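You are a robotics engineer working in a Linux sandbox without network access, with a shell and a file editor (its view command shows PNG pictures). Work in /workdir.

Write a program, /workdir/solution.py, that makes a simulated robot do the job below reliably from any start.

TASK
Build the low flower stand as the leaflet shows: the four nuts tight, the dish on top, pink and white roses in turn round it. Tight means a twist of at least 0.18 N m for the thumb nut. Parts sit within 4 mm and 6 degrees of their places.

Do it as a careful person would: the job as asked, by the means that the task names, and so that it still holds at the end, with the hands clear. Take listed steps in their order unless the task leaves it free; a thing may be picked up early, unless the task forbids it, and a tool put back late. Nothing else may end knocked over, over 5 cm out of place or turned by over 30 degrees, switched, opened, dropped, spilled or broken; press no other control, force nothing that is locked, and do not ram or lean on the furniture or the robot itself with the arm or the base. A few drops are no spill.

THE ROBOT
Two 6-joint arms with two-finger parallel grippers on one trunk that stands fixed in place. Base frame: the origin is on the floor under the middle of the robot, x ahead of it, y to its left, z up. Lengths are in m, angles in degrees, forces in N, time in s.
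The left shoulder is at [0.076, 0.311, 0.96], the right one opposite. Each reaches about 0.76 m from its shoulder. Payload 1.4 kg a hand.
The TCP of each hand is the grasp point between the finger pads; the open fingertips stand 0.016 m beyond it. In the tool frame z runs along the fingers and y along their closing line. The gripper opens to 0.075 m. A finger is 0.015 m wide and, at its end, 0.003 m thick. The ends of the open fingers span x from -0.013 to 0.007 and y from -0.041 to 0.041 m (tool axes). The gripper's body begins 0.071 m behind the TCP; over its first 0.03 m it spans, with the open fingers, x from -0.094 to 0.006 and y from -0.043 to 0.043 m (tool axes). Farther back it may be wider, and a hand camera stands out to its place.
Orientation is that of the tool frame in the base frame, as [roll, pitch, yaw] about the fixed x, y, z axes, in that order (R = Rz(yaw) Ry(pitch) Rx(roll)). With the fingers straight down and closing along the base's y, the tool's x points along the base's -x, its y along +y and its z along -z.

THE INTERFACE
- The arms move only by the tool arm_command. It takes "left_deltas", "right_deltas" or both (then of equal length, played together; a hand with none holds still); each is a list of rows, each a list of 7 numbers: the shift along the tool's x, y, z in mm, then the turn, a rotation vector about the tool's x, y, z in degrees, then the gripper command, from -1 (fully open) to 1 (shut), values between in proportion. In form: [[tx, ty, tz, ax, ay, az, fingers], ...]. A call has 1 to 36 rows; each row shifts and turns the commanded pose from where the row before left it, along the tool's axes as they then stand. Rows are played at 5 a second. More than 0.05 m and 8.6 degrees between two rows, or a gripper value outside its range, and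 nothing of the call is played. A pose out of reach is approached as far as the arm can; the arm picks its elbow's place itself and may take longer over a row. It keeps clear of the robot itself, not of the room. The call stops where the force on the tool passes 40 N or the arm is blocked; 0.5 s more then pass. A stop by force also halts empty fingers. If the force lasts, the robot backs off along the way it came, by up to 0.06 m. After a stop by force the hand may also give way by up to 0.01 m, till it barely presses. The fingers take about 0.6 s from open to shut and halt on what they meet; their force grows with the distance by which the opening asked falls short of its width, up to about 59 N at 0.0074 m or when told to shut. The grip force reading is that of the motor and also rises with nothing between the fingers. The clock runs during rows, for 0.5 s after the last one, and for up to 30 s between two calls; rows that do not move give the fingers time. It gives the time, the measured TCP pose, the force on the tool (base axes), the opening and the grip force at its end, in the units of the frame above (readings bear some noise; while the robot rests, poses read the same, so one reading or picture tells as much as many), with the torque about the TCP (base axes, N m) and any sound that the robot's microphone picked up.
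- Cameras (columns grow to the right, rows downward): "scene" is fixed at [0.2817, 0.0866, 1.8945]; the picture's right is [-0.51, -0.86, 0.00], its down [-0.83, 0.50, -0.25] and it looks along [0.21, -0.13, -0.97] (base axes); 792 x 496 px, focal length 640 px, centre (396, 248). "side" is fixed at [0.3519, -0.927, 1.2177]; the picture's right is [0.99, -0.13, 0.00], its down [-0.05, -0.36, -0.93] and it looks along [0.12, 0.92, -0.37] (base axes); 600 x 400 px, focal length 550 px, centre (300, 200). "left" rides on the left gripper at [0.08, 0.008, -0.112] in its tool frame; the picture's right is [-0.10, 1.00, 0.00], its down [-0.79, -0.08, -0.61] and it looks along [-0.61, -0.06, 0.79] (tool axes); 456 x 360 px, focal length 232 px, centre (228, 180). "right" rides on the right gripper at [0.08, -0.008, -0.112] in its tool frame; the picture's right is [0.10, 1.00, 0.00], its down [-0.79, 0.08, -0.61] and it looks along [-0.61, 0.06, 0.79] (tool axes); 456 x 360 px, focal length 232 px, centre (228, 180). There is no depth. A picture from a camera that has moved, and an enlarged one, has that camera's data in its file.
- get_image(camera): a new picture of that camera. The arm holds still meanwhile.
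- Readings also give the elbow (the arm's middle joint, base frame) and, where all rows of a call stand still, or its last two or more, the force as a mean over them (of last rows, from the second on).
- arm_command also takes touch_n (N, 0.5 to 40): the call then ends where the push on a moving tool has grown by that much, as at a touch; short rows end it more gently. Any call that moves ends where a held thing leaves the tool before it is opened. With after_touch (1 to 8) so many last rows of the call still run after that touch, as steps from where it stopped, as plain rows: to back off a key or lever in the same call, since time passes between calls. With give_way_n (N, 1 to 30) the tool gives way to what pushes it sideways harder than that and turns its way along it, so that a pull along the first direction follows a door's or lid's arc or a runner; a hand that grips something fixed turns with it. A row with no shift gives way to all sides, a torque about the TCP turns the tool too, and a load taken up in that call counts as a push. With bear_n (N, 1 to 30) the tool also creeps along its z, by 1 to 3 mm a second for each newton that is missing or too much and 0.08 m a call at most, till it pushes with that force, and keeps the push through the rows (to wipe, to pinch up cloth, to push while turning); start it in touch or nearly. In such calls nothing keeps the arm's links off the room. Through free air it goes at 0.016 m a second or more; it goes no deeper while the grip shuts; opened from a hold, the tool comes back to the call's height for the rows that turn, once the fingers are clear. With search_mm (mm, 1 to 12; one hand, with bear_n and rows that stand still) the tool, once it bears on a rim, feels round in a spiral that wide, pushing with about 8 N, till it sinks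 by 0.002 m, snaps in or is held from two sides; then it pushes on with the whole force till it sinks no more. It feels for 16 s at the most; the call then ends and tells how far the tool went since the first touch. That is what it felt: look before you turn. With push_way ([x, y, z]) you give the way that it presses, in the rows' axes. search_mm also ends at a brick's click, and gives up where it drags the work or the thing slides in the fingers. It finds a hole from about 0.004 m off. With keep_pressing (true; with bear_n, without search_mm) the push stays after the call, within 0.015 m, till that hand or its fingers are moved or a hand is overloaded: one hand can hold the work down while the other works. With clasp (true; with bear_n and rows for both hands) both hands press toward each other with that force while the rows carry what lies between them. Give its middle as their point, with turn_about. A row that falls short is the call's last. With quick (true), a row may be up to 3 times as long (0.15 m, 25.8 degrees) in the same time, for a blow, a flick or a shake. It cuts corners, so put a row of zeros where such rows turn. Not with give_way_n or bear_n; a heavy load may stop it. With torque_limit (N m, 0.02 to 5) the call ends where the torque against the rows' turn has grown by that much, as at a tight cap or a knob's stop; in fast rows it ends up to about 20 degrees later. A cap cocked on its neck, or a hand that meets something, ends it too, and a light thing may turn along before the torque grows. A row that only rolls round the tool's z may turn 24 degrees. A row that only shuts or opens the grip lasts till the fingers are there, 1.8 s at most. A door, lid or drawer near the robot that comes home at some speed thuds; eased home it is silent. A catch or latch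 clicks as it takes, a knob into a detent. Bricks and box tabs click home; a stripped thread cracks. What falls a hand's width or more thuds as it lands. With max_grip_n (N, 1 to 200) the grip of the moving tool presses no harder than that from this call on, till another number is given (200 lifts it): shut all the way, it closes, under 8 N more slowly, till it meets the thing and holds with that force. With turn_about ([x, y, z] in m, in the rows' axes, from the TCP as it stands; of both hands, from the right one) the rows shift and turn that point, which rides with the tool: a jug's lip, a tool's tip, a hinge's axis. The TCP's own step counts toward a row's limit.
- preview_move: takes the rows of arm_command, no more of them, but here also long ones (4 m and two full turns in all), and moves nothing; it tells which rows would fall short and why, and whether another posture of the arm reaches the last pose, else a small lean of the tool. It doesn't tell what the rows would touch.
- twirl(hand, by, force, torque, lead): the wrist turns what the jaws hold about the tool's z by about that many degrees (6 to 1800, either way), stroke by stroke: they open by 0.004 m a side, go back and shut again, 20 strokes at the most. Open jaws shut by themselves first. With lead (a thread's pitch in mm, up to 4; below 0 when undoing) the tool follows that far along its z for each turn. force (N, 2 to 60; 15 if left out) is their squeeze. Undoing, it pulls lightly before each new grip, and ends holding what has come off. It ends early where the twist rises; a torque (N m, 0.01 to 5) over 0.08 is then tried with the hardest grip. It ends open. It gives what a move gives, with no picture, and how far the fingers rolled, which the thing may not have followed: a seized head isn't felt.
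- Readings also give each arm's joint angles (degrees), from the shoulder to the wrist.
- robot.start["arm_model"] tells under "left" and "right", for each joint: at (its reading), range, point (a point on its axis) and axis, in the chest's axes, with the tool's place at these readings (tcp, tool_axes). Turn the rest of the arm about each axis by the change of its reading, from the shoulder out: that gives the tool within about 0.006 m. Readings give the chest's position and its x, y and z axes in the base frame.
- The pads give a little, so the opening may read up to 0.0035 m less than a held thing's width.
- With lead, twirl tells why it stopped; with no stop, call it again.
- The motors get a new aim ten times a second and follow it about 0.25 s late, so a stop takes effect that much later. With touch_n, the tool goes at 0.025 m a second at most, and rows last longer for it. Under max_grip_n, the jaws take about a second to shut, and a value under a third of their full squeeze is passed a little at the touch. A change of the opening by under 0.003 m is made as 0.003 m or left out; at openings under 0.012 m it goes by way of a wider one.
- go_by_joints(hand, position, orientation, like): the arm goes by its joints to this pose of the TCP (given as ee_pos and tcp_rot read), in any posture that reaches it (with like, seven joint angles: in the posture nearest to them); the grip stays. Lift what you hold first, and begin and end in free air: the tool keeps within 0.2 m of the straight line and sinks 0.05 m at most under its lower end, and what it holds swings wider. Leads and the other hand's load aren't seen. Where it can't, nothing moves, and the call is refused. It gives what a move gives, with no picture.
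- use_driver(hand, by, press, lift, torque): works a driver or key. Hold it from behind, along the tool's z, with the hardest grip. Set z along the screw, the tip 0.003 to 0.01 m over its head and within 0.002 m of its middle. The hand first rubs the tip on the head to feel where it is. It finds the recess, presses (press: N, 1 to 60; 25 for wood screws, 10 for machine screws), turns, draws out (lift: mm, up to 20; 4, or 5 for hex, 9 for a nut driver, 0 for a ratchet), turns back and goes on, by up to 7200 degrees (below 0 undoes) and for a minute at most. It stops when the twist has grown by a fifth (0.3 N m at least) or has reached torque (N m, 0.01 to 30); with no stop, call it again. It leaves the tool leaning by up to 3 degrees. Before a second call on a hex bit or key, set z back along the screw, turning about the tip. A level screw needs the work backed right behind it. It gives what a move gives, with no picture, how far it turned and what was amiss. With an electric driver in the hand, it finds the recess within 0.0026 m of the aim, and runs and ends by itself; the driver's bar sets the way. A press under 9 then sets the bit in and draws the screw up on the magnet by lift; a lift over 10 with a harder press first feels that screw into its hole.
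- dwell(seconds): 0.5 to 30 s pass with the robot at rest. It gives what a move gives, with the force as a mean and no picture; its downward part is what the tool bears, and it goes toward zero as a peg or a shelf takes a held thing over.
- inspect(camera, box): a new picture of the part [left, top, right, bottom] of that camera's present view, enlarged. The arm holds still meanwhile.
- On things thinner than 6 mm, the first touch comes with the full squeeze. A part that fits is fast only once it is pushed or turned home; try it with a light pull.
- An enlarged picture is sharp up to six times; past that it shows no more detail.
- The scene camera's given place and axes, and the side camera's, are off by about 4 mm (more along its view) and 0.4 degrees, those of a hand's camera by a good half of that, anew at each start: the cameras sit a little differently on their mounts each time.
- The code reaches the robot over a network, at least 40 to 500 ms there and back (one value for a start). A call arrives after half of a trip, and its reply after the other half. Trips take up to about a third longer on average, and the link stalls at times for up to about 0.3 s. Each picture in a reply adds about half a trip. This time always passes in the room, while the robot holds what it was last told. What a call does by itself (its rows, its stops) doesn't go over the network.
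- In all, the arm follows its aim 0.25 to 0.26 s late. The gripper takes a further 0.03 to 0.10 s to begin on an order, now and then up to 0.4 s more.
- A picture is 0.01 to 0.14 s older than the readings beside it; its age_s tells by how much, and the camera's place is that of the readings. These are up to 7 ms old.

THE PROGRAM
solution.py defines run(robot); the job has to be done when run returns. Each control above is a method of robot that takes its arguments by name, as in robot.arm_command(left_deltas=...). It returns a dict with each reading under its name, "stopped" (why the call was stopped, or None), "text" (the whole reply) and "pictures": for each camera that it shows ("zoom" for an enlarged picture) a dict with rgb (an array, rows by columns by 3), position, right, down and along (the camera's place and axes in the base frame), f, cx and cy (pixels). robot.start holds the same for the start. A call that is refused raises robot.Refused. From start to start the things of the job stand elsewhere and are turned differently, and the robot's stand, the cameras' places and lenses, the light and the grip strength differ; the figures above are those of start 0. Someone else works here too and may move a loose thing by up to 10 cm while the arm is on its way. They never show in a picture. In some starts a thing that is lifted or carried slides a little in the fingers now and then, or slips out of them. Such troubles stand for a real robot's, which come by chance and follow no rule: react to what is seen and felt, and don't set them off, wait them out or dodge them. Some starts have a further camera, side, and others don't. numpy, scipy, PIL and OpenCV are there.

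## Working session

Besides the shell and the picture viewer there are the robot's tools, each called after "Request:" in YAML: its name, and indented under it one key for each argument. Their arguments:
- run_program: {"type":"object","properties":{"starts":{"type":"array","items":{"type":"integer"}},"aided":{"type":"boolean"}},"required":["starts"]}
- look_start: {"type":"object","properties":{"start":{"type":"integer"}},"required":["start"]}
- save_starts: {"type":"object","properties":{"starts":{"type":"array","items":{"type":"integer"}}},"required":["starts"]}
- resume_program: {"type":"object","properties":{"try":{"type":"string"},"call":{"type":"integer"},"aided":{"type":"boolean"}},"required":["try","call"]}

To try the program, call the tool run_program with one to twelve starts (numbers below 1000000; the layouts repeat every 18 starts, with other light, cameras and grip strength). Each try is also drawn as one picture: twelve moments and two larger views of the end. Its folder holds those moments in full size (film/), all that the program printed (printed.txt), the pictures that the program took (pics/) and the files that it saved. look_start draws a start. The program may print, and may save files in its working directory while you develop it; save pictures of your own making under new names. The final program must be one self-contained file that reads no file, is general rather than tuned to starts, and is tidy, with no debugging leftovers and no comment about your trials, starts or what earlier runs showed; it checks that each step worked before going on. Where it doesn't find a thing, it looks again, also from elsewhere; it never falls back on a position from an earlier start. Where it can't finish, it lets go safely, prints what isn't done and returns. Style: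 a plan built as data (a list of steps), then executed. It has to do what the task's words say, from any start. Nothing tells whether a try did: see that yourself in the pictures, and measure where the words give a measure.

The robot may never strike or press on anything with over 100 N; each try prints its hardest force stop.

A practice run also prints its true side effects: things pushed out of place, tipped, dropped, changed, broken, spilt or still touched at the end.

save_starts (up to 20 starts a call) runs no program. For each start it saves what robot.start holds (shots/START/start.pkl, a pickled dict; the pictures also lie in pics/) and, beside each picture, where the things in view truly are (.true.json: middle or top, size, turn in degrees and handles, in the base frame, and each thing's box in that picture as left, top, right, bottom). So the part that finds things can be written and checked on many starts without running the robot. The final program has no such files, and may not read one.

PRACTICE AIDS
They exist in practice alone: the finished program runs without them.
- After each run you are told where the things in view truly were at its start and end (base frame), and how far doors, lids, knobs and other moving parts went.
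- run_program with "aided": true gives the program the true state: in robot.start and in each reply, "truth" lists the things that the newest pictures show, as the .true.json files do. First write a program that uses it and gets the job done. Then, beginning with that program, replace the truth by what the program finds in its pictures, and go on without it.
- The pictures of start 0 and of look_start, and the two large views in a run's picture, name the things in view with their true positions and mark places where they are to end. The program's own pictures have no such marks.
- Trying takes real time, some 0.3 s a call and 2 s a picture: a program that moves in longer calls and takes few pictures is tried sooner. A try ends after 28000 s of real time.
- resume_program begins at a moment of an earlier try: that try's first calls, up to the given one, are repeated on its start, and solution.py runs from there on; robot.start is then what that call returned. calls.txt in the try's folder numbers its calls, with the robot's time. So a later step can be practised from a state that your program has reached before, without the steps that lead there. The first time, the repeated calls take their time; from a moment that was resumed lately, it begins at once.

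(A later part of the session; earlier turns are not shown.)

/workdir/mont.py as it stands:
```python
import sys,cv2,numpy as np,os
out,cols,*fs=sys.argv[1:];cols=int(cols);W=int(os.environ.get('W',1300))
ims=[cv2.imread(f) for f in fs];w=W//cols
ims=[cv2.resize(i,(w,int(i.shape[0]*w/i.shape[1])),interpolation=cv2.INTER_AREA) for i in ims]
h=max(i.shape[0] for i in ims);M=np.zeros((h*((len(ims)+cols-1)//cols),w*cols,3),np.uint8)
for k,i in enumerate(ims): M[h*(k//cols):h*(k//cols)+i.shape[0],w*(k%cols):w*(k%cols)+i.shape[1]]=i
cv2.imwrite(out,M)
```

```bash
cd /workdir; cat dev/room.py
```

```text
# ---------------------------------------------------------------- what stands where

ON_TABLE = doubt(5, 4, 0.01, 0.01)
DICE = np.random.default_rng(0)
CONTENTS = {"post rack": ("post", POST_SLOTS), "rose rack": ("rose", ROSE_SLOTS)}


class Room:
    """The things on the table, as the cameras show them."""

    def __init__(self, robot):
        self.robot, self.things, self.tabletop, self.earlier = robot, [], None, []
        self.arms = [Arm(robot, "left"), Arm(robot, "right")]
        self.scene = Body("scene", None, camera_pose(robot.start["pictures"]["scene"]))
        self.lenses = {camera: View(robot.start["pictures"][camera.name], camera)
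                       for camera in [self.scene] + [arm.camera for arm in self.arms]}

    def named(self, name):
        return [thing for thing in self.things if thing.name == name]

    def marks(self):
        """The things whose edges are known well enough to measure by."""
        return [thing for thing in self.things if thing.name != "leaflet" and not thing.lost]

    def other(self, arm):
        return self.arms[arm is self.arms[0]]

    def view(self, camera, points=None, border=12):
        """A new picture, enlarged to these points if there are any."""
        screens = [arm.hand for arm in self.arms] + [arm.links for arm in self.arms if arm.camera is not camera]
        if points is None:
            return View(self.robot.get_image(camera=camera.name)["pictures"][camera.name], camera, screens)
        lens = self.lenses[camera]
        pixels = np.clip(lens.project(np.array(points)), 0, lens.size)
        half = lens.size / 2 * np.clip(((np.ptp(pixels, axis=0) + 2 * border) / lens.size).max(), 1 / 6, 1)
        middle = np.clip((pixels.min(0) + pixels.max(0)) / 2, half, lens.size - half)
        box = np.round(np.concatenate([middle - half, middle + half])).astype(int).tolist()
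        return View(self.robot.inspect(camera=camera.name, box=box)["pictures"]["zoom"], camera, screens)

    def close_up(self, camera, things, border=12):
        return self.view(camera, np.vstack([apply(thing.T, thing.shape.surface) for thing in things]), border)

    def family(self, thing):
        return [body for body in self.things if thing in body.lineage()]

    def add(self, name):
        thing = Body(name, SHAPES[name], upright((0, 0, 0)))
        part, slots = CONTENTS.get(name, (None, []))
        self.things += [thing] + [Body(part, SHAPES[part], upright(slot), thing) for slot in slots]
        return thing

    def outlined(self, thing):
        """A thing and what rides on it, but for the roses, whose petals have no set outline."""
        return [body for body in self.family(thing) if body is thing or body.name != "rose"]

    def find(self, thing, view, where=True):
        """Look for a thing that stands on the table. Returns whether it was found."""
        family, first, results = self.family(thing), thing.T, []
        for score, thing.T in spot(view, thing.name, [body for body in self.things if body not in family], where):
            turns = (0,) if thing.name == "nut" else range(-20, 25, 5) if thing.name == "dish" else (-3, 0, 3)
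            seen, found = seek(view, thing, ON_TABLE, self.outlined(thing), self.things, view.pixels(10 * MM, thing.p),
                               [spun(thing.T, turn) for turn in turns], 2)
            results.append((score + found / (seen + 1) * (0.3 if thing.name == "nut" else 1), thing.T))
        score, T = max(results, key=lambda result: result[0], default=(0, None))
        LOG('find', thing.name, np.round([r[0] for r in results], 2))
        thing.lost = score < (0.85 if thing.name == "nut" else 1.15)
        thing.T = first if thing.lost else T
        return not thing.lost

    def survey(self):
        """Find everything on the table, and the scene camera's height over the table with it."""
        view, given, self.things = self.view(self.scene), self.scene.p, []
        for name in ["dish", "base", "plate", "rose rack", "post rack"] + 4 * ["nut"]:
            self.find(self.add(name), view)
        loose = [thing for thing in self.things if not thing.holder]
        if sum(thing.lost for thing in loose) > 5:
            raise Trouble("the kit is not to be seen")
        middle = np.mean([thing.p for thing in loose if thing.name != "nut" and not thing.lost], axis=0)
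        if not self.find(self.add("leaflet"), view, (norm(GRID) > norm(middle[:2])) & (norm(GRID - middle[:2]) < 0.5)):
            self.things.pop()
        for thing in [thing for thing in loose if thing.lost]:
            if not any(self.find(thing, other) for other in self.look_round(middle, [(55, 0.45), (40, 0.45)])):
                raise Trouble(f"the {thing.name} is not to be seen")
        self.park_both()
        views = [self.close_up(self.scene, self.family(thing)) for thing in loose if thing.name != "nut"]
        views.append(self.close_up(self.scene, self.named("nut")))
        free = {self.scene: doubt(4, 0.4, height=20), **{thing: ON_TABLE for thing in loose}}
        counts = fit(views, [thing for thing in self.marks() if thing.name != "rose"], self.things, free, (6, 4, 3, 2, 1.5, 1.2))
        LOG('survey', [(t.name, tally(counts, body=t)) for t in loose], (self.scene.p - given) / MM)
        SHOW('survey', views, self.things)
        for arm in self.arms:
            arm.errors[11] += (self.scene.p - given)[2] / 2
        self.sort_roses()
        self.map_table(view)
        self.earlier = [view.smooth, view.smooth]

    def map_table(self, view):
        """List points on the tabletop, each with its distance from the edge: what shows dark or lies among the things."""
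        points = np.dstack([GRID, np.full(GRID.shape[:2], TABLE)])
        dark, cells = tints(view.colours(view.project(points)))["dark"][::4, ::4] > 0.5, points[::4, ::4].reshape(-1, 3)
        rim = ConvexHull(np.vstack([apply(thing.T, thing.shape.surface)[:, :2] for thing in self.marks()])).equations
        among = ((cells[:, :2] @ rim[:, :2].T + rim[:, 2]).max(1) < 0).reshape(dark.shape)
        dark &= (view.shows(cells, [TRUNK]) & (norm(cells[:, :2]) > 0.32)).reshape(dark.shape)
        areas = cv2.connectedComponents((dark | among).astype(np.uint8), connectivity=4)[1]
        depths = math.dist(*cells[:2]) * cv2.distanceTransform((areas == areas[among][0]).astype(np.uint8), cv2.DIST_L2, 5)
        self.tabletop = cells.reshape(*dark.shape, 3)[::3, ::3], depths[::3, ::3]

    def sort_roses(self):
        """The four reddest roses are the pink ones."""
        roses = self.named("rose")
        view, crown = self.close_up(self.scene, roses), np.pad(circle(9, 12), ((0, 0), (0, 1)), constant_values=54) * MM
        colours = np.array([np.median(view.colours(view.project(apply(rose.T, crown))), axis=0) for rose in roses])
        redness = (colours[:, 0] - colours[:, 1]) / colours.sum(1)
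        LOG('redness', redness * 100)
        for rose, value in zip(roses, redness):
            rose.tint = "pink" if value > np.median(redness) else "white"

    def review(self):
        """Find anew the things that are no longer where they were."""
        view = self.view(self.scene)
        missing = [thing for thing in self.things if not (thing.holder or thing.name == "leaflet" or self.still_there(view, thing))]
        if missing:
            self.park_both()
            view = self.view(self.scene)
        for thing in missing:
            if not (self.still_there(view, thing) or (self.search if thing.name in RESTS else self.find_again)(view, thing)):
                LOG('MISSING', thing.name, thing.lost)
                if thing.lost:
                    raise Trouble(f"a {thing.name} is nowhere to be seen")
        self.earlier[1:] = [view.smooth]

    def still_there(self, view, thing):
        """Whether a thing shows where it was, in this picture or a closer one, or too little of that place shows."""
        if thing.lost:
            return False
        seat, family = thing.seat, self.outlined(thing)
        seen, found = tally(fit([view], family, self.things, {thing: doubt(1.5, 0.4, 0.01, 0.01)}, (1.5, 1.2)))
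        thing.seat = seat
        if seen >= 30 and found > 0.7 * seen:
            return True
        closer = self.close_up(self.scene, family)
        seen, found = seek(closer, thing, doubt(5, 1, 0.01, 0.01), family, self.things, closer.pixels(7 * MM, thing.p))
        shows = found > (0.5 if thing.name in RESTS else 0.6) * seen
        if thing.name != "nut" or found < 0.6 * seen: LOG('  closer', thing.name, found, seen, twist_to(seat, thing.seat) / U)
        if seen < 30 or not shows:
            thing.seat = seat
        return seen < 30 or shows

    def find_again(self, view, thing):
        """Look for the base or a rack, with what it holds, near where it was."""
        before, family = thing.T, self.outlined(thing)
        guesses = [min((spun(T, turn) for turn in range(0, 360, LOOKS[thing.name][2])), key=lambda T: norm(twist_to(before, T)))
                   for _, T in spot(view, thing.name, [], norm(GRID - thing.p[:2]) < 0.16)]
        seek(view, thing, doubt(50, 15, 0.01, 0.01), family, self.things, view.pixels(0.11, thing.p),
             guesses + [spun(before, turn) for turn in range(-30, 31, 3)], 4)
        seen, found = tally(fit([self.close_up(self.scene, family)], family, self.things, {thing: ON_TABLE}, (6, 4, 3, 2, 1.5, 1.2)))
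        LOG('FIND AGAIN', thing.name, twist_to(before, thing.T) / U, found, seen)
        if found < max(40, 0.55 * seen):
            thing.T = before
        return thing.T is not before

    def search(self, view, part):
        """Look for a loose part where the scene has changed, and then by its colour from both hands."""
        if self.search_in(view, np.min([norm(view.smooth - earlier) for earlier in self.earlier], axis=0), part, []):
            return True
        base = self.named("base")[0]
        for other in self.look_round(base.p, [(25, 0.33), (50, 0.4)]) if part.lost else ():
            tinted = 100 * ramp(np.ptp(other.smooth, axis=2) / (other.smooth.mean(2) + 10), 0.3, 0.6)
            if self.search_in(other, tinted, part, [thing for thing in self.things if thing not in (base, part)]):
                return True
        return False

    def search_in(self, view, oddness, part, known):
        """Look for a part at the oddest places of the picture that these known things don't cover."""
        grid = np.stack(np.meshgrid(*(np.arange(2, n, 4) for n in view.size)), -1)
        ground = view.on_level(grid, TABLE + 1 * MM).reshape(-1, 3)
        cells, depths = self.tabletop
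        open_ground = (norm(ground[:, :2] - part.p[:2]) < 0.45) & (KDTree(cells[depths > 0]).query(ground)[0] < 0.05)
        open_ground &= view.shows(ground, known, -1)
        mask = cv2.resize(open_ground.reshape(grid.shape[:2]).astype(np.float32), oddness.shape[::-1])
        size = view.pixels(part.shape.size, np.append(part.p[:2], TABLE))
        oddness = cv2.GaussianBlur((np.minimum(oddness, 100) * mask).astype(np.float32), (0, 0), size / 2.5)
        before, results = part.T, []
        while len(results) < 6 and oddness.max() > 10 and max((share for share, _ in results), default=0) < 0.8:
            pixel = cv2.minMaxLoc(oddness)[3]
            cv2.circle(oddness, pixel, int(1.3 * size), 0, -1)
            results.append(self.identify(view, pixel, part))
        share, T = max(results, key=lambda result: result[0], default=(0, None))
        LOG('SEARCH', part.name, view.camera.name, np.round([r[0] for r in results], 2), None if T is None else (T[:3, 3].round(3), round(lean_of(T) / DEG)))
        part.T, part.lost = (T, False) if share > 0.55 else (before, part.lost)
        return share > 0.55

    def identify(self, view, pixel, part):
        """How well the part, in any way that it rests, matches what shows at that pixel; and its pose there."""
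        others, shape = [thing for thing in self.things if thing is not part and not thing.lost], part.shape
        ray = np.linspace(view.camera.p, view.on_level(pixel, TABLE), 800)
        blocked = np.min([thing.shape.clearance(apply(inv(thing.T), ray), 0.01) for thing in others], axis=0) < 0
        floor = ray[np.argmax(blocked), 2] if blocked.any() else TABLE
        middle = view.on_level(pixel, floor + np.ptp(shape.surface[:, 2]) / 2 * (shape.size < 0.09))
        closer = self.view(view.camera, middle + 1.9 * shape.size * FACETS)
        spins = range(0, {"plate": 90, "dish": 45}.get(part.name, 1), 6)
        results = [(0.0, None)]
        for level, lean in itertools.product({floor, TABLE} if shape.size > 0.05 else [floor], RESTS[part.name]):
            for bearing in range(0, 360 if lean % 180 else 1, 30):
                guesses = [shape.rested(rot(UP * (bearing + turn) * DEG) @ rot((0, lean * DEG, 0)) @ rot(UP * spin * DEG),
                                        np.append(middle[:2], level)) for turn in ((0, -10, 10) if lean else (0,)) for spin in spins]
                part.T = guesses[0]
                unsure = doubt(30, 8, 0.1 * shape.size / MM, 6) if lean else doubt(30, 8, 0.01, 0.01)
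                seen, found = seek(closer, part, unsure, [part], self.things, closer.pixels(0.7 * shape.size, middle), guesses, 1 if lean else 3)
                points = apply(part.T, shape.surface)
                if found > 15 and min(thing.shape.clearance(apply(inv(thing.T), points), 0.01).min() for thing in others) > -5 * MM:
                    results.append((found / (seen + 4) - 0.04 * (lean > 0), part.T))
        LOG('  identify', pixel, round(floor - TABLE, 3), [(round(r[0], 2), round(lean_of(r[1]) / DEG)) for r in sorted(results[1:], key=lambda r: -r[0])[:5]])
        if results[1:]: part.T = max(results, key=lambda r: r[0])[1]; SHOW('identify', [closer], [part], self.things)
        return max(results, key=lambda result: result[0])

    def free_places(self, part):
        """Poses on the table with room round them for the part, the handiest for both arms first."""
        cells, depths = self.tabletop
        needed = max(part.shape.size + 0.005, 0.05)
        spots = cells[depths > needed] + 0.01 * UP
        for thing in self.things:
            if thing is not part:
                spots = spots[thing.shape.clearance(apply(inv(thing.T), spots), needed) > needed]
        spots = sorted(spots, key=lambda p: sum(max(norm(p - arm.chain.origin), 0.5) ** 2 for arm in self.arms))
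        return [upright((x, y, TABLE)) for x, y, _ in spots]

    def slide_of(self, arm):
        """How far a held post has slid down: the other hand follows its colour to where that ends."""
        post, helper, seat, depths = arm.held, self.other(arm), arm.held.seat, np.arange(-10, 70, 0.5) * MM
        view, slide = self.view(helper.camera, apply(post.T, [UP * 0.06, -UP * depths[-1]]), 25), 0.0
        if self.lock(helper, view):
            seek(view, post, doubt(2, 0.5, 0.01, 1.5), [post], self.things, view.pixels(6 * MM, post.p))
            axis, across = apply(post.T, np.outer(depths, -UP)), unit(np.cross(post.T[:3, 2], post.p - view.camera.p))
< truncated lines 237-247 >
...wung(self, arm):
        """Look from the other hand for a held part that has swung in the fingers. Returns whether it is found."""
        part, helper, seat = arm.held, self.other(arm), arm.held.seat
        view, seen, found = self.close_up(helper.camera, [part], 30), 0, 0
        if self.lock(helper, view):
            guesses = [arm.hand.T @ pose(rot((0, swing * DEG, 0)), np.zeros(3)) @ seat for swing in range(-42, 43, 6)]
            seen, found = seek(view, part, doubt(6, 2, 6, 10), [part], self.things, view.pixels(8 * MM, part.p), guesses, 6)
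            LOG('SWUNG', found, seen, twist_to(arm.hand.T @ seat, part.T) / U); SHOW('swung', [view], [part], self.things)
        helper.hand.T = helper.pose_at(helper.q)
        if found <= max(15, 0.65 * seen):
            part.seat = seat
        return part.seat is not seat

    def lock(self, arm, view):
        """Lay the things on their edges in a picture of the hand's camera by moving the hand. Returns whether they do."""
        targets = [thing for thing in self.marks() if not any(a.hand in thing.lineage() for a in self.arms)]
        first, best = arm.hand.T, (0, 0, arm.hand.T, arm.hand_doubt())
        for covariance in (arm.hand_doubt(), 2 * arm.hand_doubt() + doubt(6, 1.2)):
            arm.hand.T, unsure = first, math.sqrt(np.trace(covariance[3:, 3:]))
            guesses = [first] + [nudged(first, twist) for twist in
                                 DICE.multivariate_normal(np.zeros(6), covariance, 80 if unsure > 1.2 * DEG else 0)]
            seen, found = seek(view, arm.hand, covariance, targets, self.things, view.f * (0.02 + 2 * unsure), guesses, 5)
            LOG('lock', arm.side, seen, found, twist_to(first, arm.hand.T) / U)
            if found > 1.2 * best[1] + 10:
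                best = (seen, found, arm.hand.T, covariance)
            if found > 0.65 * seen:
                break
        seen, found, arm.hand.T, covariance = best
        if found < max(25, 0.45 * seen):
            arm.hand.T = first
            return False
        arm.doubt[12:, 12:] += covariance - arm.hand_doubt()
        # The other things are known less well than the stand, so it has the last word where it shows.
        base, overall = self.named("base")[0], arm.hand.T
        seen, found = seek(view, arm.hand, covariance, self.outlined(base), self.things, view.pixels(5 * MM, base.p))
        LOG('  stand', seen, found, twist_to(overall, arm.hand.T) / U)
        if found < max(60, 0.6 * seen):
            arm.hand.T = overall
        return True

    def look(self, arms, points=None, free=None):
        """Fit the hands and the free things to pictures of these points. Returns the edge counts."""
        views, free = {arm: self.view(arm.camera, points) for arm in arms}, free or {}
        first = {**{arm.hand: arm.hand.seat for arm in arms}, **{thing: thing.seat for thing in free}}
        views = {arm: view for arm, view in views.items() if self.lock(arm, view)}
        if not views:
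            return {}
        for thing, covariance in free.items():
            for view in views.values():
                reach = view.pixels(2 * MM + 2 * math.sqrt(covariance[0, 0]), thing.p)
                seek(view, thing, covariance, self.family(thing), self.things, reach)
        others = {thing: thing.seat for thing in self.marks() if not thing.holder and thing.name != "base" and thing not in free}
        unsure = {**{arm.hand: arm.hand_doubt() for arm in views}, **dict.fromkeys(others, doubt(1.5, 0.4, 0.01, 0.01)), **free}
        counts = fit(views.values(), self.marks(), self.things, unsure, (4, 3, 2, 1.5, 1.2, 1), {**first, **others})
        LOG('look', [(t.name, [tally(counts, v, t) for v in views.values()], twist_to(t.T @ inv(t.seat) @ first[t], t.T) / U) for t in free])
        SHOW('look', views.values(), self.marks(), self.things)
        for thing, seat in others.items():
            thing.seat = seat
        for arm in views:
            arm.learn()
        return counts

    def viewpoints(self, arm, middle, rises, distances):
        """Hand poses within reach from which the arm's camera shows that point beside the fingers."""
        for bearing, rise, far, turn in itertools.product(range(-180, 180, 15), rises, distances, (0, -25, 25)):
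            T = hand((bearing + turn) * DEG, (70 - rise) * DEG, np.zeros(3))
            eye = middle + far * (math.sin(rise * DEG) * UP - math.cos(rise * DEG) * heading(bearing * DEG))
            T = shifted(T, eye - (T @ arm.camera.seat)[:3, 3])
            if arm.chain.leeway(arm.chain.angles(T)) > 8 * DEG:
                yield T

    def share_in_sight(self, arm, T, points):
        """The share of these points that the arm's camera would show with its hand at T."""
        view, other = copy.copy(self.lenses[arm.camera]), self.other(arm)
        view.camera, view.screens = Body("", None, T @ arm.camera.seat), [other.hand, other.links, Body("", arm.hand.shape, T)]
        return view.shows(points + 0.015 * unit(view.camera.p - points), self.things, 25).mean()

    def go_to_first(self, arm, poses, gap=0.045):
        """Take the hand to the first of these poses that is free and has a clear way."""
        for T in poses:
            q = arm.solve(T)
            if self.clearance(arm, [q], arm.opening, beyond=gap + 0.005)[0] > gap and self.route(arm, q):
                self.travel(arm, T)
                return True
        return False

    def glance(self, arm, middle, rise, far):
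        """Look with a hand at the things round that point, from so far off and up. Returns the edge counts."""
        points = np.array([apply(thing.T, thing.shape.bounds[0]) for thing in self.marks() if not thing.holder]
                          + [middle + 1.3 * socket + UP * SOCKET_TOP for socket in 2 * SOCKETS])
        poses = sorted(self.viewpoints(arm, middle, [rise], [far]),
                       key=lambda T: 0.3 * norm(arm.chain.angles(T)[4:]) - self.share_in_sight(arm, T, points))
        if self.go_to_first(arm, poses, 0.06):
            return tally(self.look([arm]))
        self.park(self.other(arm))
        return 0, 0

    def look_round(self, middle, stances):
        """Pictures of the things round that point from each hand, at each (rise, distance)."""
        for (rise, far), arm in itertools.product(stances, self.arms):
            self.park(self.other(arm))
            if self.glance(arm, middle, rise, far)[1]:
                yield self.view(arm.camera)

    def calibrate(self, arm):
        """Learn where the hand truly is from looks at the base, till two of them have matched well."""
        good = 0
        for rise, far in ((55, 0.42), (38, 0.38), (50, 0.36), (30, 0.42), (62, 0.36), (42, 0.46)):
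            seen, found = self.glance(arm, self.named("base")[0].p, rise, far)
            good += found > max(150, 0.62 * seen)
            if good == 2:
                return
        raise Trouble(f"the {arm.side} hand's camera does not find the things")

    def find_fingers(self, arm):
        """Find how the camera sits on the hand from the outline of the open fingers."""
        fingers = Body("fingers", arm.hand.shape, arm.hand.T)
        view = self.view(arm.camera, apply(arm.hand.T, [(0, y, z) for y in (-0.05, 0.05) for z in (-0.03, 0.02)]))
        view.screens, first = [], arm.camera.seat
        guesses = [arm.camera.T @ upright(UP * step * MM) for step in (0, -3, 3, -6, 6)]
        seen, found = seek(view, arm.camera, doubt(2.5, 0.15), [fingers], [], 0.06 * view.f, guesses, 3)
        LOG('fingers', arm.side, seen, found, twist_to(first, arm.camera.seat) / U)
        SHOW('fingers', [view], [fingers], [])
        if found < 0.5 * seen:
            arm.camera.seat = first
        return found >= 0.5 * seen

    def clearance(self, arm, qs, opening, ignore=(), load=True, beyond=0.03, slack=False):
        """For each joint pose, how far the arm and its load keep from the table, the things and the other arm."""
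        local = gripper_shape(round(opening / MM)).surface
        if load and arm.held:
            surface = arm.held.shape.surface
            local = np.vstack([local, apply(arm.held.seat, np.vstack([surface, surface[surface[:, 2] < arm.slide] - arm.slide * UP]))])
        balls = [[rows[3:] for rows in arm.balls(q)] for q in qs]
        points = np.vstack([np.vstack([apply(arm.pose_at(q), local), middles]) for q, (middles, _) in zip(qs, balls)])
        radii = np.tile(np.concatenate([np.zeros(len(local)), balls[0][1]]), len(qs))
        if slack:
            radii[np.tile(np.pad(local[:, 2] > -0.012, (0, len(balls[0][1]))), len(qs))] = -8 * MM
        gap = points[:, 2] - TABLE - radii
        other = self.other(arm)
        for body in self.things + other.bodies + [TRUNK]:
            if body not in ignore and arm.hand not in body.lineage():
                middle, radius = body.shape.bounds
                near = np.flatnonzero(norm(points - apply(body.T, middle)) < radius + radii + beyond)
                if len(near):
                    found = body.shape.clearance(apply(inv(body.T), points[near]), radii[near] + beyond) - radii[near]
                    gap[near] = np.minimum(gap[near], found - (0.01 if body in other.bodies else 0))
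        return np.minimum(gap.reshape(len(qs), -1).min(1), beyond)

    def route(self, arm, goal):
        """Joint poses from the present one to the goal that keep clear of everything, or None."""
        def leg(a, b):
            return list(np.linspace(a, b, int(np.abs(b - a).max() / (3.5 * DEG)) + 2))

        def clear_part(path):
            tips = np.array([arm.chain.tool(q)[:2, 3] for q in path])
            needed = np.min([gap - 3 * MM + 0.2 * norm(tips - tip) for gap, tip in ends], 0).clip(max=0.022)
            return path[:np.argmin(np.append(self.clearance(arm, path, arm.opening) >= needed, False))]

        def clear(path):
            return len(clear_part(path)) == len(path)

        def drawn(q, height, back):
            T = arm.pose_at(q)
            step = UP * height - T[:3, 2] * back
            way = [arm.solve(shifted(T, s * step)) for s in np.linspace(0, 1, int(norm(step) / 0.02) + 2)]
            return clear_part([q] + list(itertools.takewhile(lambda step: arm.chain.leeway(step) > 3 * DEG, way[1:])))

        def shortened(path):
            for end in range(len(path) - 1, 3, -3):
                if clear(leg(path[0], path[end])):
                    return leg(path[0], path[end])[:-1] + shortened(path[end:])
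            return path[:3] + shortened(path[3:]) if path[3:] else path

        def low_ways():
            """Ways on which a load stays near the table till it has to rise."""
            for share, rise, over in itertools.product((0.85, 0.7, 0.55, 0.4), (0.01, 0.04), (0.01, 0.04)):
                T, up = arm.pose_at(arm.q + share * (goal - arm.q)), drawn(arm.q, rise, 0)
                shaft = [arm.solve(shifted(T, UP * (z - T[2, 3]))) for z in np.linspace(low + rise, high + over, 10)]
                if min(arm.chain.leeway(q) for q in shaft) > 3 * DEG:
                    yield up + leg(up[-1], shaft[0]) + shaft + leg(shaft[-1], goal)

        ends = [(self.clearance(arm, [q], arm.opening)[0], arm.chain.tool(q)[:2, 3]) for q in (arm.q, goal)]
        if ends[1][0] < 0:
            return None
        low, high, trees = min(arm.hand.p[2], arm.pose_at(goal)[2, 3]), arm.pose_at(goal)[2, 3], ([], [])
        for path in filter(clear, low_ways()) if arm.held and high > low + 0.1 else ():
            LOG('route low', arm.side, np.array([arm.chain.tool(q)[:3, 3] for q in path[::len(path) // 6]]).round(2).tolist())
            return path
        for rise, back in itertools.product((0, 0.04, 0.08, 0.12, 0.17, 0.23, 0.3), (0, 0.04)):
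            for tree, q in zip(trees, (arm.q, goal)):
                tree.append(drawn(q, max(low + rise - arm.pose_at(q)[2, 3], 0.02 * (rise > 0)), back))
            up, down = trees[0][-1], trees[1][-1]
            if clear(leg(up[-1], down[-1])):
                LOG('route', arm.side, rise, back, np.array([e[0] for e in ends]) / MM)
                return up + leg(up[-1], down[-1]) + down[::-1]
        for attempt in range(600):
            aim = arm.q + DICE.random() * (goal - arm.q) + DICE.normal([0, -0.25, 0, 0, 0, 0], [0.3, 0.4, 0.4, 0.4, 0.3, 0.2])
            if arm.chain.leeway(aim) > 4 * DEG:
                for tree in trees[::(-1) ** attempt]:
                    branch = min(tree, key=lambda branch: norm((branch[-1] - aim) * [3, 3, 2, 1, 1, 0.5]))
                    tree.append(branch + clear_part(leg(branch[-1], aim)))
                    aim = tree[-1][-1]
                if np.allclose(trees[0][-1][-1], trees[1][-1][-1]):
                    LOG('route by search', arm.side, attempt)
                    return shortened(trees[0][-1] + trees[1][-1][::-1])
        return None

    def travel(self, arm, T):
        """Take the hand to T by a clear way, for which the other arm makes room if need be."""
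        if arm.chain.leeway(arm.solve(T)) < 0:
            raise Trouble(f"the {arm.side} arm does not reach there")
        other = self.other(arm)
        for _ in range(4):
            arm.get_in_step(anyway=True)
            path = self.route(arm, arm.solve(T))
            if path is None and not other.held and not self.parked(other):
                self.park(other)
            elif path is None:
                break
            elif not arm.follow(path) and norm(arm.hand.p - T[:3, 3]) < 0.02:
                return
        raise Trouble(f"the {arm.side} arm finds no clear way")

    def parked(self, arm):
        return norm(twist_to(arm.hand.T, arm.rest)) < 0.1

    def park(self, arm):
        """Take an empty hand out of the way and out of the scene camera's view of the table."""
        if not (arm.held or self.parked(arm)):
            self.travel(arm, arm.rest)

    def park_both(self):
        for arm in self.arms:
            self.park(arm)

    def watch(self, arm, points):
        """Set the other arm where its camera shows the points from across the line of the arm's own."""
        helper, middle = self.other(arm), np.mean(points, axis=0)
        own = unit(middle - arm.camera.p)
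        points = np.vstack([points, arm.held.p + np.outer(np.linspace(-0.01, 0.02, 12), UP)])

        def merit(T):
            sight = middle - apply(T, helper.camera.seat[:3, 3])
            return 2 * self.share_in_sight(helper, T, points) + 1 - abs(own @ unit(sight)) - 1.2 * norm(sight)

        now = merit(helper.hand.T) if self.clearance(helper, [helper.q], helper.opening)[0] > 0.02 else -9
        options = sorted(((merit(T), T) for T in self.viewpoints(helper, middle, (12, 22, 32), (0.24, 0.32, 0.42))),
                         key=lambda option: -option[0])
        LOG('watch', round(now, 2), round(options[0][0], 2))
        self.go_to_first(helper, [T for value, T in options if value > now + 0.2])
```

```bash
cd /workdir; for s in 41 42 43 44 45 46 47 48 49 50 51 52; do echo == $s; grep -n "TROUBLE\|SLID\|RELAY" runs/030_start$s/log.txt | cut -c1-160 | head -20; done
```

```text
== 41
== 42
789:[538 1094] TROUBLE the nut is not where it was 
800:[553 1125] TROUBLE the nut is not where it was 
== 43
66:[48 76] SLID 0.0
1264:[867 1871] TROUBLE the rose lies badly in the fingers 
1270:[877 1882] RELAY rose [0.39 0.03 0.75] 62
1286:[897 1919] TROUBLE a rose is nowhere to be seen 
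1296:[908 1925] TROUBLE a rose is nowhere to be seen 
1306:[919 1932] TROUBLE a rose is nowhere to be seen 
1316:[930 1938] TROUBLE a rose is nowhere to be seen 
1326:[941 1945] TROUBLE a rose is nowhere to be seen 
== 44
== 45
229:[160 241] SLID 0.015
472:[330 575] TROUBLE the nut is not where it was 
498:[360 625] TROUBLE the nut has slipped out of the fingers 
939:[712 1420] TROUBLE the dish is not seen in the fingers 
== 46
166:[119 200] SLID -0.0035
227:[159 269] TROUBLE the post does not come to rest over its place 
240:[177 298] SLID 0.026000000000000002
392:[287 484] TROUBLE the nut has slipped out of the fingers 
422:[320 537] TROUBLE the nut has slipped out of the fingers 
== 47
257:[186 382] SLID 0.0135
351:[251 503] TROUBLE the nut is not where it was 
371:[275 542] TROUBLE the nut is not where it was 
386:[293 571] TROUBLE the nut is not where it was 
398:[309 597] TROUBLE the nut is not where it was 
419:[332 640] TROUBLE the nut has slipped out of the fingers 
446:[362 684] TROUBLE the nut is not where it was 
== 48
== 49
585:[411 867] TROUBLE the nut is not where it was 
604:[432 898] TROUBLE the nut is not where it was 
616:[445 918] TROUBLE the nut is not where it was 
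628:[458 937] TROUBLE the nut is not where it was 
640:[471 957] TROUBLE the nut is not where it was 
651:[484 976] TROUBLE the nut is not where it was 
== 50
147:[96 166] TROUBLE the post is not seen in the fingers 
571:[397 755] TROUBLE the nut is not where it was 
588:[419 787] TROUBLE the nut is not where it was 
837:[626 1374] TROUBLE the nut is not where it was 
847:[638 1392] TROUBLE the nut is not where it was 
857:[650 1410] TROUBLE the nut is not where it was 
867:[662 1429] TROUBLE the nut is not where it was 
877:[674 1448] TROUBLE the nut is not where it was 
887:[686 1466] TROUBLE the nut is not where it was 
== 51
== 52
159:[106 216] SLID 0.002
```

```bash
cd /workdir; sed -n 338,372p runs/030_start47/log.txt | cut -c1-260; echo; sed -n 574,620p runs/030_start49/log.txt | cut -c1-260; echo; sed -n 826,850p runs/030_start50/log.txt | cut -c1-260
```

```text
[241 487]   stand 718 659 [-0.12 -0.04  0.   -0.02 -0.01  0.01]
[241 487] look [('plate', [(319, 298), (337, 322)], array([-0.8 ,  0.24,  0.14, -0.1 ,  0.18, -0.26]))]
[241 487] left plate 620 656
[241 487] sits plate [-0.8   0.24  0.14 -0.1   0.18 -0.26]
[241 487] DONE the plate 76
[241 487] CHECKPOINT nut 1
[243 487]   closer post rack 54 56 [-0.03  0.07 -0.   -0.    0.    0.  ]
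[247 487] fetch nut left 0.55 [0.4  0.35 0.74] 50
[249 496] route left 0.08 0 [29.44 29.35]
[251 503] lock left 97 58 [ 0.39 -0.24 -0.64 -0.11  0.03 -0.01]
[251 503] lock left 95 63 [-0.08  1.35 -0.91 -0.49 -0.1  -0.61]
[251 503]   stand 0 0 [0. 0. 0. 0. 0. 0.]
[251 503] look [('nut', [(41, 6)], array([ 0.67, -1.53, -0.  ,  0.  , -0.  ,  0.  ]))]
[251 503] TROUBLE the nut is not where it was 
[253 506] route left 0 0 [27.53 30.  ]
[256 514] route right 0 0 [30. 30.]
[259 520]   closer post rack 208 211 [ 0.   -0.1  -0.    0.    0.    0.01]
[263 520]   closer nut 0 58 [ 0.  0.  0. -0.  0.  0.]
[265 520]   closer nut 0 58 [-1.18 -0.61  0.    0.   -0.   -0.  ]
[266 520]   identify (424, 242) 0.175 [(0.49, 98), (0.46, 97), (0.37, 82), (0.3, 83), (0.19, 88)]
[267 520]   identify (435, 254) 0.175 [(0.38, 98), (0.19, 82)]
[268 520]   identify (440, 261) 0.175 [(0.21, 98), (0.19, 82)]
[269 520]   identify (446, 269) 0.175 [(0.38, 98), (0.19, 82)]
[270 520]   identify (431, 247) 0.175 [(0.43, 98), (0.34, 97), (0.26, 82), (0.19, 87)]
[271 520]   identify (415, 246) 0.175 [(0.45, 97), (0.28, 83), (0.16, 94)]
[271 520] SEARCH nut scene [0.49 0.38 0.21 0.38 0.43 0.45] (array([0.47, 0.08, 0.93]), 98)
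[271 520] MISSING nut False
[271 520] fetch nut left 0.55 [0.4  0.34 0.74] 50
[273 537] route left 0 0 [30. 30.]
[275 542] lock left 88 48 [ 0.2   1.74 -0.27 -0.1   0.01  0.08]
[275 542] lock left 88 52 [ 0.49  2.18 -0.49 -0.41 -0.02  0.02]
[275 542]   stand 0 0 [0. 0. 0. 0. 0. 0.]
[275 542] look [('nut', [(40, 5)], array([ 0.28, -1.79, -0.  ,  0.  , -0.  ,  0.  ]))]
[275 542] TROUBLE the nut is not where it was 
[277 545] route left 0 0 [30. 30.]

[403 857] look [('nut', [(68, 50), (58, 42)], array([ 1.12, -0.66,  0.08, -0.05, -0.16, -0.  ]))]
[403 857] height [ 1.12 -0.66  0.08 -0.05 -0.16] 126 92
[403 857] DONE nut 2 234
[403 857] CHECKPOINT nut 3
[405 857]   closer post rack 71 73 [ 2.76 -1.97  0.    0.    0.    0.04]
[407 857] fetch nut left 0.63 [0.43 0.3  0.74] 50
[409 863] route left 0 0.04 [30.  27.3]
[411 867] lock left 254 162 [-0.93 -0.18  1.16 -0.14 -0.16  0.11]
[411 867] lock left 253 170 [-3.72 -0.69  1.2  -0.07 -0.25  0.49]
[411 867]   stand 56 50 [-0.19  0.14 -0.77  0.07  0.06  0.  ]
[411 867] look [('nut', [(43, 3)], array([ 0.22, -2.4 ,  0.  ,  0.  , -0.  ,  0.  ]))]
[411 867] TROUBLE the nut is not where it was 
[413 870] route left 0 0 [28.69 30.  ]
[416 877] route right 0 0 [30. 30.]
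[419 884]   closer nut 4 70 [ 0.6  -0.96 -0.    0.    0.    0.  ]
[422 884]   closer nut 6 70 [-0.39 -6.73 -0.    0.    0.    0.  ]
[423 884]   identify (456, 255) 0.177 [(0.39, 101), (0.21, 79)]
[424 884]   identify (484, 277) 0.177 [(0.41, 101), (0.22, 79), (0.13, 91)]
[425 884]   identify (465, 262) 0.177 [(0.39, 101), (0.21, 79)]
[426 884]   identify (475, 270) 0.177 [(0.38, 101), (0.2, 79)]
[427 884]   identify (448, 247) 0.177 [(0.38, 101), (0.2, 79), (0.18, 0)]
[428 884]   identify (440, 239) 0.177 [(0.47, 94), (0.36, 100), (0.25, 89), (0.21, 0), (0.17, 89)]
[428 884] SEARCH nut scene [0.39 0.41 0.39 0.38 0.38 0.47] (array([0.46, 0.07, 0.93]), 94)
[428 884] MISSING nut False
[428 884] fetch nut left 0.63 [0.43 0.3  0.74] 50
[430 893] route left 0 0 [30.   29.31]
[432 898] lock left 177 111 [-1.08  1.03  0.24 -0.22 -0.1   0.12]
[432 898] lock left 176 127 [ 0.46  0.75 -0.58 -0.77  0.04  0.22]
[432 898]   stand 0 0 [0. 0. 0. 0. 0. 0.]
[432 898] look [('nut', [(43, 2)], array([-0.49, -1.3 , -0.  ,  0.  , -0.  , -0.  ]))]
[432 898] TROUBLE the nut is not where it was 
[434 901] route left 0 0 [28.85 30.  ]
[438 907]   closer nut 7 70 [ 1.53 -7.8  -0.    0.   -0.    0.  ]
[441 907]   closer nut 6 70 [ 0.01 -5.73 -0.    0.   -0.   -0.  ]
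[441 907] SEARCH nut scene [] None
[441 907] MISSING nut False
[441 907] fetch nut left 0.63 [0.43 0.3  0.74] 50
[443 913] route left 0 0 [30.   29.16]
[445 918] lock left 174 109 [-0.57  1.86  1.   -0.21 -0.15  0.13]
[445 918] lock left 175 121 [ 1.31  1.74 -0.28 -0.97 -0.01  0.21]
[445 918]   stand 0 0 [0. 0. 0. 0. 0. 0.]
[445 918] look [('nut', [(43, 2)], array([-0.15, -0.92, -0.  ,  0.  , -0.  ,  0.  ]))]
[445 918] TROUBLE the nut is not where it was 
[447 921] route left 0 0 [28.64 30.  ]
[451 927]   closer nut 2 70 [ 0.69 -0.5  -0.    0.    0.    0.  ]
[454 927]   closer nut 6 70 [ 0.52 -4.09 -0.    0.    0.   -0.  ]
[454 927] SEARCH nut scene [] None

[618 1361]   identify (310, 232) 0.177 [(0.17, 0)]
[619 1361]   identify (322, 257) 0.177 []
[620 1361]   identify (326, 279) 0.177 [(0.37, 87), (0.37, 87), (0.16, 90)]
[621 1361]   identify (336, 265) 0.177 []
[622 1361]   identify (305, 242) 0.177 []
[622 1361] SEARCH nut scene [0.   0.17 0.   0.37 0.   0.  ] (array([0.44, 0.07, 0.93]), 87)
[622 1361] MISSING nut False
[622 1361] fetch nut left 0.91 [0.27 0.32 0.74] 35
[624 1368] route left 0 0 [30.   25.22]
[626 1374] lock left 39 0 [ 0.  0.  0. -0. -0.  0.]
[626 1374] lock left 30 5 [  8.86 -11.93 -21.98  -0.76  -0.12  -0.27]
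[626 1374] TROUBLE the nut is not where it was 
[628 1376] route left 0 0 [24.31 30.  ]
[632 1382]   closer nut 0 78 [ 0. -0.  0.  0. -0. -0.]
[634 1382]   closer nut 0 78 [ 0. -0.  0.  0. -0. -0.]
[634 1382] SEARCH nut scene [] None
[634 1382] MISSING nut False
[634 1382] fetch nut left 0.91 [0.27 0.32 0.74] 35
[636 1387] route left 0 0 [30.   25.22]
[638 1392] lock left 39 0 [ 0.  0.  0. -0. -0.  0.]
[638 1392] lock left 35 5 [-11.97  -5.12 -17.69  -0.42   0.44   0.2 ]
[638 1392] TROUBLE the nut is not where it was 
[640 1395] route left 0 0 [22.58 30.  ]
[644 1401]   closer nut 0 78 [-4.96  0.82  0.   -0.   -0.   -0.  ]
[646 1401]   closer nut 0 78 [ 0. -0.  0.  0. -0. -0.]
```

```bash
cd /workdir; ls runs/030_start47 | head -30; ls runs/030_start47/pics | wc -l; ls runs/030_start47/pics | grep scene | grep png; ls runs/030_start49/pics | grep scene | grep png;  ls runs/030_start50/pics | grep scene | grep png; cat dev/off.py dev/dbg.py; cat /tmp/t7.py
```

```text
calls.txt
ck0.pkl
ck122.pkl
ck161.pkl
ck202.pkl
ck241.pkl
ck29.pkl
ck362.pkl
ck372.pkl
ck71.pkl
d001_fingers.jpg
d002_fingers.jpg
d003_survey.jpg
d004_look.jpg
d005_look.jpg
d006_look.jpg
d007_look.jpg
d008_look.jpg
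d009_look.jpg
d010_look.jpg
d011_look.jpg
d012_look.jpg
d013_look.jpg
d014_look.jpg
d015_look.jpg
d016_look.jpg
d017_look.jpg
d018_look.jpg
d019_look.jpg
d020_look.jpg
382
000_scene.png
009_scene.png
038_scene.png
092_scene.png
151_scene.png
194_scene.png
238_scene.png
280_scene.png
297_scene.png
303_scene.png
319_scene.png
325_scene.png
337_scene.png
343_scene.png
353_scene.png
359_scene.png
378_scene.png
383_scene.png
403_scene.png
000_scene.png
009_scene.png
033_scene.png
082_scene.png
129_scene.png
171_scene.png
212_scene.png
247_scene.png
346_scene.png
449_scene.png
463_scene.png
466_scene.png
482_scene.png
485_scene.png
495_scene.png
498_scene.png
508_scene.png
511_scene.png
521_scene.png
524_scene.png
530_scene.png
535_scene.png
000_scene.png
009_scene.png
037_scene.png
091_scene.png
123_scene.png
172_scene.png
216_scene.png
255_scene.png
296_scene.png
433_scene.png
448_scene.png
452_scene.png
468_scene.png
472_scene.png
552_scene.png
662_scene.png
667_scene.png
683_scene.png
685_scene.png
695_scene.png
697_scene.png
707_scene.png
709_scene.png
719_scene.png
721_scene.png
731_scene.png
733_scene.png
739_scene.png
"""offline helpers: exec(open('/workdir/dev/off.py').read())"""
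import runpy,os,json,glob,sys
os.chdir('/tmp')
exec(compile(open('/workdir/solution.py').read(),'/workdir/solution.py','exec'))
def start(s): return pickle.load(open('/workdir/shots/%d/start.pkl'%s,'rb'))
class Fake:
    class Refused(Exception): pass
    def __init__(s,st):
        s.start=st;s.t=0;s.op={a:.075 for a in('left','right')};s.width=0;s.rows=0
        s.T={a:pose(Rotation.from_euler('xyz',st[a+'_tcp_rot'],degrees=True).as_matrix(),st[a+'_ee_pos']) for a in('left','right')}
    def reply(s):
        r=dict(clock=s.t,stopped=None,text='',pictures={})
        for a,T in s.T.items(): r.update({a+'_ee_pos':T[:3,3].copy(),a+'_tcp_rot':Rotation.from_matrix(T[:3,:3]).as_euler('xyz',degrees=True),a+'_opening':s.op[a],a+'_contact_force':[0,0,0],a+'_ft_torque':[0,0,0],a+'_gripper_force':0})
        return r
    def arm_command(s,**k):
        for a in s.T:
            for r in k.get(a+'_deltas',[]):
                r=np.array(r);m=3 if k.get("quick") else 1;assert norm(r[:3])<=50*m and norm(r[3:6])<=8.6*m and abs(r[6])<=1
                s.T[a]=s.T[a]@pose(rot(r[3:6]*DEG),r[:3]*MM);s.t+=.2;s.op[a]=max((1-r[6])/2*.075,s.width)
        s.t+=.8;return s.reply()
    def go_by_joints(s,hand,position,orientation):
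        s.T[hand]=pose(Rotation.from_euler('xyz',orientation,degrees=True).as_matrix(),position);s.t+=1;return s.reply()
    def dwell(s,seconds): s.t+=seconds;return s.reply()
    def get_image(s,camera): return dict(pictures=s.start['pictures'])
class Tape:
    def __init__(s,t): s.t=list(t)
    def inspect(s,**k): return dict(pictures={n:dict(p,rgb=cv2.imdecode(p['rgb'],1)) for n,p in s.t.pop(0).items()})
    get_image=inspect
def untape(run,call):
    name,state,tape=pickle.load(open(glob.glob('/workdir/runs/%s*/lk%d.pkl'%(run,call))[0],'rb'))
    a,k=loads(state,Tape(tape));return name,a,k
def layout(s):
    """a Work on a perfect, blind robot, with the things of saved start s"""
    fake=Fake(start(s));w=Builder(Room(fake));room=w.room;f='/tmp/lay%d.pkl'%s
    if not os.path.exists(f):
        v=room.view(room.scene);tr=json.load(open(glob.glob('/workdir/shots/%d/pics/*scene.true.json'%s)[0]))
        tr=tr if isinstance(tr,list) else next(x for x in tr.values() if isinstance(x,list))
        get=lambda n:np.array([t['centre'] for t in tr if n in t['name']]);turn=lambda n:next(t['yaw'] for t in tr if n in t['name'])*DEG
        def put(n,p,yaw): t=room.add(n);t.T=upright((p[0],p[1],TABLE),yaw);return t
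        put('dish',get('dish')[0],turn('dish')+math.pi/2);put('plate',get('plate')[0],turn('plate'));put('post rack',get('post').mean(0),turn('post')+math.pi/2);put('rose rack',get('rose').mean(0),turn('rose'))
        for p in get('nut'): put('nut',p,0)
        b=room.add('base')
        if not room.find(b,v,norm(GRID-[.55,.02])<.07): b.T=upright((.54,0,TABLE));print('base guessed',s)
        while len(room.named('nut'))<4:
            n=room.add('nut')
            if not room.find(n,v): n.T=upright((.3+.06*(len(room.named('nut'))-3),.42,TABLE));print('nut guessed',s)
        if not room.find(room.add('leaflet'),v,(norm(GRID)>norm(b.p[:2]))&(norm(GRID-b.p[:2])<.45)): room.things.pop();print('no leaflet',s)
        pickle.dump([(t.name,t.T) for t in room.things if not t.holder],open(f,'wb'));room.things=[]
    for n,T in pickle.load(open(f,'rb')): room.add(n).T=T
    for i,r in enumerate(room.named('rose')): r.tint='pink' if sum(o.p[0]<r.p[0] for o in room.named('rose') if norm(o.p-r.p)<.065 and abs((inv(r.T)@o.T)[1,3])>.04) else 'white'
    room.map_table(room.view(room.scene))
    w.sockets=sorted(SOCKETS,key=lambda k:-norm(apply(w.base.T,k)[:2]))
    return w,fake
def blind():
    def look(self,arms,points=None,free=None):
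        r=getattr(self.robot,"_r",self.robot);r.t+=.7*len(arms);return {(None,t):(200,200) for t in self.things}
    Room.look=look;Room.find_fingers=lambda s,a:True;Room.slide_of=lambda s,a:0
    Handling.sits=lambda s,p,g,l=1:True
    Arm.bear=lambda s,steps,point,dither=1,**k:s.play([s.solve(shifted(T,UP*f[2]*.0005))+s.offset(s.q) for T,f in steps],**k)
    grip=Handling.grip;R=lambda s:getattr(s.room.robot,"_r",s.room.robot)
    def gr(self,arm,part,g): R(self).width=(GRIPS[part.name].width-.5)*MM;grip(self,arm,part,g)
    Handling.grip=gr
    tg=Builder.tighten
    Builder.tighten=lambda s,a,p:tg(s,a,p[:4]) or True
    Builder.nut_height=lambda s,a,n,p:n.p[2]-p[2,3]
    def review(s):
        for t in s.things:
            if t.lost:
                t.lost=False;l=min(RESTS[t.name][:2],key=lambda l:abs(l-lean_of(t.T)/DEG));b=math.atan2(t.T[1,2],t.T[0,2]) if l else yaw_of(t.T)
                t.T=t.shape.rested(rot(UP*b)@rot((0,l*DEG,0)),np.append(apply(t.T,t.shape.bounds[0])[:2],TABLE))
    Room.review=review
    Arm.offset=lambda s,q,force=0:s.trim
def overlay(view, targets, bodies, scale=1, flip=False):
    im = cv2.resize(view.rgb.astype(np.uint8), None, fx=scale, fy=scale, interpolation=cv2.INTER_CUBIC)[:, :, ::-1].copy()
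    for b in targets:
        P, W = view.outline(b, bodies)
        if not len(P): continue
        px, n, _, _ = view.trace(b, P, W)
        off, sure = view.find_edges(px, n, 1.0)
        for u, o, s in zip(px, off, sure):
            c = (255, 0, 0) if abs(o) < 1 and s > .2 else (255, 0, 255)
            cv2.circle(im, tuple(int(v) for v in ((u + .5) * scale - .5) * 16), 16, c, -1, cv2.LINE_AA, 4)
    return im[::-1, ::-1] if flip else im
def montage(ims, cols, name):
    h = max(i.shape[0] for i in ims); w = max(i.shape[1] for i in ims)
    W = np.zeros((h * ((len(ims) + cols - 1) // cols), w * cols, 3), np.uint8)
    for k, i in enumerate(ims): W[h * (k // cols):h * (k // cols) + i.shape[0], w * (k % cols):w * (k % cols) + i.shape[1]] = i
    cv2.imwrite(name, W)
import pickle, time
np.set_printoptions(precision=2, suppress=True, linewidth=220)
U = np.array([MM] * 3 + [DEG] * 3)
_log = []; _n = [0]; CALLS = [0]; CLOCK = [0]
def WALL(): LOG('wall', time.strftime('%H:%M:%S'), time.process_time())
def LOG(*a):
    if not _log: _log.append(open('log.txt', 'w'))
    print('[%d %.0f]' % (CALLS[0], CLOCK[0]), *a, file=_log[0], flush=True)
def SHOW(name, views, targets, bodies=None):
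    _n[0] += 1
    if not SHOWING[0]: return
    ims = [overlay(v, targets, targets if bodies is None else bodies, 2 if v.size[0] < 500 else 1, v.size[0] < 500) for v in views]
    montage(ims, min(len(ims), 2 if len(ims) < 5 else 3), 'd%03d_%s.jpg' % (_n[0], name))
class Counted:
    def __init__(s, r): s._r = r; s.start = r.start; s.Refused = r.Refused
    def __getattr__(s, k):
        if k.startswith('_'): raise AttributeError(k)
        def f(**kw):
            CALLS[0] += 1
            r = getattr(s._r, k)(**kw)
            if k in ('inspect', 'get_image'): TAPE.append({n: dict(p, rgb=cv2.imencode('.png', np.asarray(p['rgb']))[1]) for n, p in r['pictures'].items()})
            CLOCK[0] = r.get('clock', CLOCK[0])
            extra = {a: b for a, b in r.items() if not a.startswith(('left_', 'right_', 'chest', 'clock', 'text', 'pictures', 'stopped', 'truth')) and 'allow a turn' not in a and 'times; it' not in a and a != 'taken' and a != 'stops so far'}
            if r.get('stops so far', 0) != STOPS[0] and 'clock' in r: STOPS[0] = r.get('stops so far', 0); LOG('  text', k, r['text'][:300])
            if r.get('stopped') or extra: LOG('  !!', k, r.get('stopped'), extra)
            return r
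        return f
KEEP = []; STOPS = [0]; SHOWING = [1]
def keep(name, view, room):
    KEEP.append(dict(name=name, rgb=view.rgb.astype(np.uint8), f=view.f, cx=view.centre[0] + .5, cy=view.centre[1] + .5, cam=view.camera.T, things=[(t.name, t.T) for t in room.things], hands=[(a.hand.T, a.opening) for a in room.arms]))
    pickle.dump(KEEP, open('keep.pkl', 'wb'))
    cv2.imwrite('k%03d_%s.png' % (len(KEEP), name), view.rgb.astype(np.uint8)[::-1, ::-1, ::-1] if view.size[0] < 500 else view.rgb.astype(np.uint8)[:, :, ::-1])
import io
OWN = ('Builder', 'Work', 'Room', 'Arm', 'Body', 'View', 'Chain', 'Shape', 'Counted')
class _P(pickle.Pickler):
    def persistent_id(s, o):
        if type(o).__name__ in ('Counted', 'Fake'): return 'ROBOT'
        if type(o).__name__ == 'Shape':
            for n, sh in SHAPES.items():
                if sh is o: return 'shape:' + n
        return o.__name__ if isinstance(o, type) and o.__name__ in OWN else None
    def reducer_override(s, o):
        if type(o).__name__ in OWN:
            d = {k: v for k, v in o.__dict__.items() if k not in ('views', 'reply', 'surface')}
            if 'earlier' in d: d['earlier'] = [None if e is None else e.astype(np.uint8) for e in d['earlier']]
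            if type(o).__name__ == 'View': d.update(rgb=None, smooth=None, maps=None)
            return (object.__new__, (type(o),), d)
        return NotImplemented
def dumps(o):
    f = io.BytesIO(); _P(f).dump(o); return f.getvalue()
def loads(b, robot):
    class Un(pickle.Unpickler):
        def persistent_load(s, n): return robot if n == 'ROBOT' else SHAPES[n[6:]] if n.startswith('shape:') else globals()[n]
    return Un(io.BytesIO(b)).load()
def checkpoint(w, note=''):
    open('ck%d.pkl' % CALLS[0], 'wb').write(dumps(w)); LOG('CHECKPOINT', note)
def restore(robot, run, call):
    import glob
    CALLS[0] = call
    return loads(open(glob.glob('/workdir/runs/%s*/ck%d.pkl' % (run, call))[0], 'rb').read(), robot)
TAPE = []
def taped(f):
    def g(*a, **k):
        e = a[0].earlier; a[0].earlier = []; state = dumps((a, k)); a[0].earlier = e; TAPE.clear()
        try: return f(*a, **k)
        finally: pickle.dump((f.__name__, state, list(TAPE)), open('lk%d.pkl' % CALLS[0], 'wb'))
    return g
Room.look = taped(Room.look); Room.slide_of = taped(Room.slide_of); Room.find_swung = taped(Room.find_swung)
class Stop(Exception): pass
def go(w,steps,finish=True):
    for name,*step in steps:
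        checkpoint(w,name);t=CLOCK[0]
        if w.do(*step): LOG('DONE',name,round(CLOCK[0]-t))
        else:
            LOG('FAILED',name);print('FAILED',name);checkpoint(w,'failed');break
    for t in w.room.things: t.lost=False
    if finish: w.do(Builder.clear_away)
    checkpoint(w,'end');WALL()
exec(open('/workdir/dev/off.py').read())
SHOWING[0]=0
os.makedirs('/tmp/o7',exist_ok=True);os.chdir('/tmp/o7')
for run,c in (('029_start44',59),('029_start52',59),('029_start43',88),('029_start49',175),('029_start41',42)):
    name,a,k=untape(run,c);t=time.time();LOG(run,name);getattr(Room,name)(*a,**k);LOG(round(time.time()-t,1))
print(open('log.txt').read())
```

```bash
cd /workdir; W=1700 python mont.py /tmp/m.jpg 2 runs/030_start47/pics/280_scene.png runs/030_start47/pics/297_scene.png runs/030_start49/pics/449_scene.png runs/030_start49/pics/466_scene.png runs/030_start50/pics/552_scene.png runs/030_start50/pics/667_scene.png
```

```text
(no output)
```

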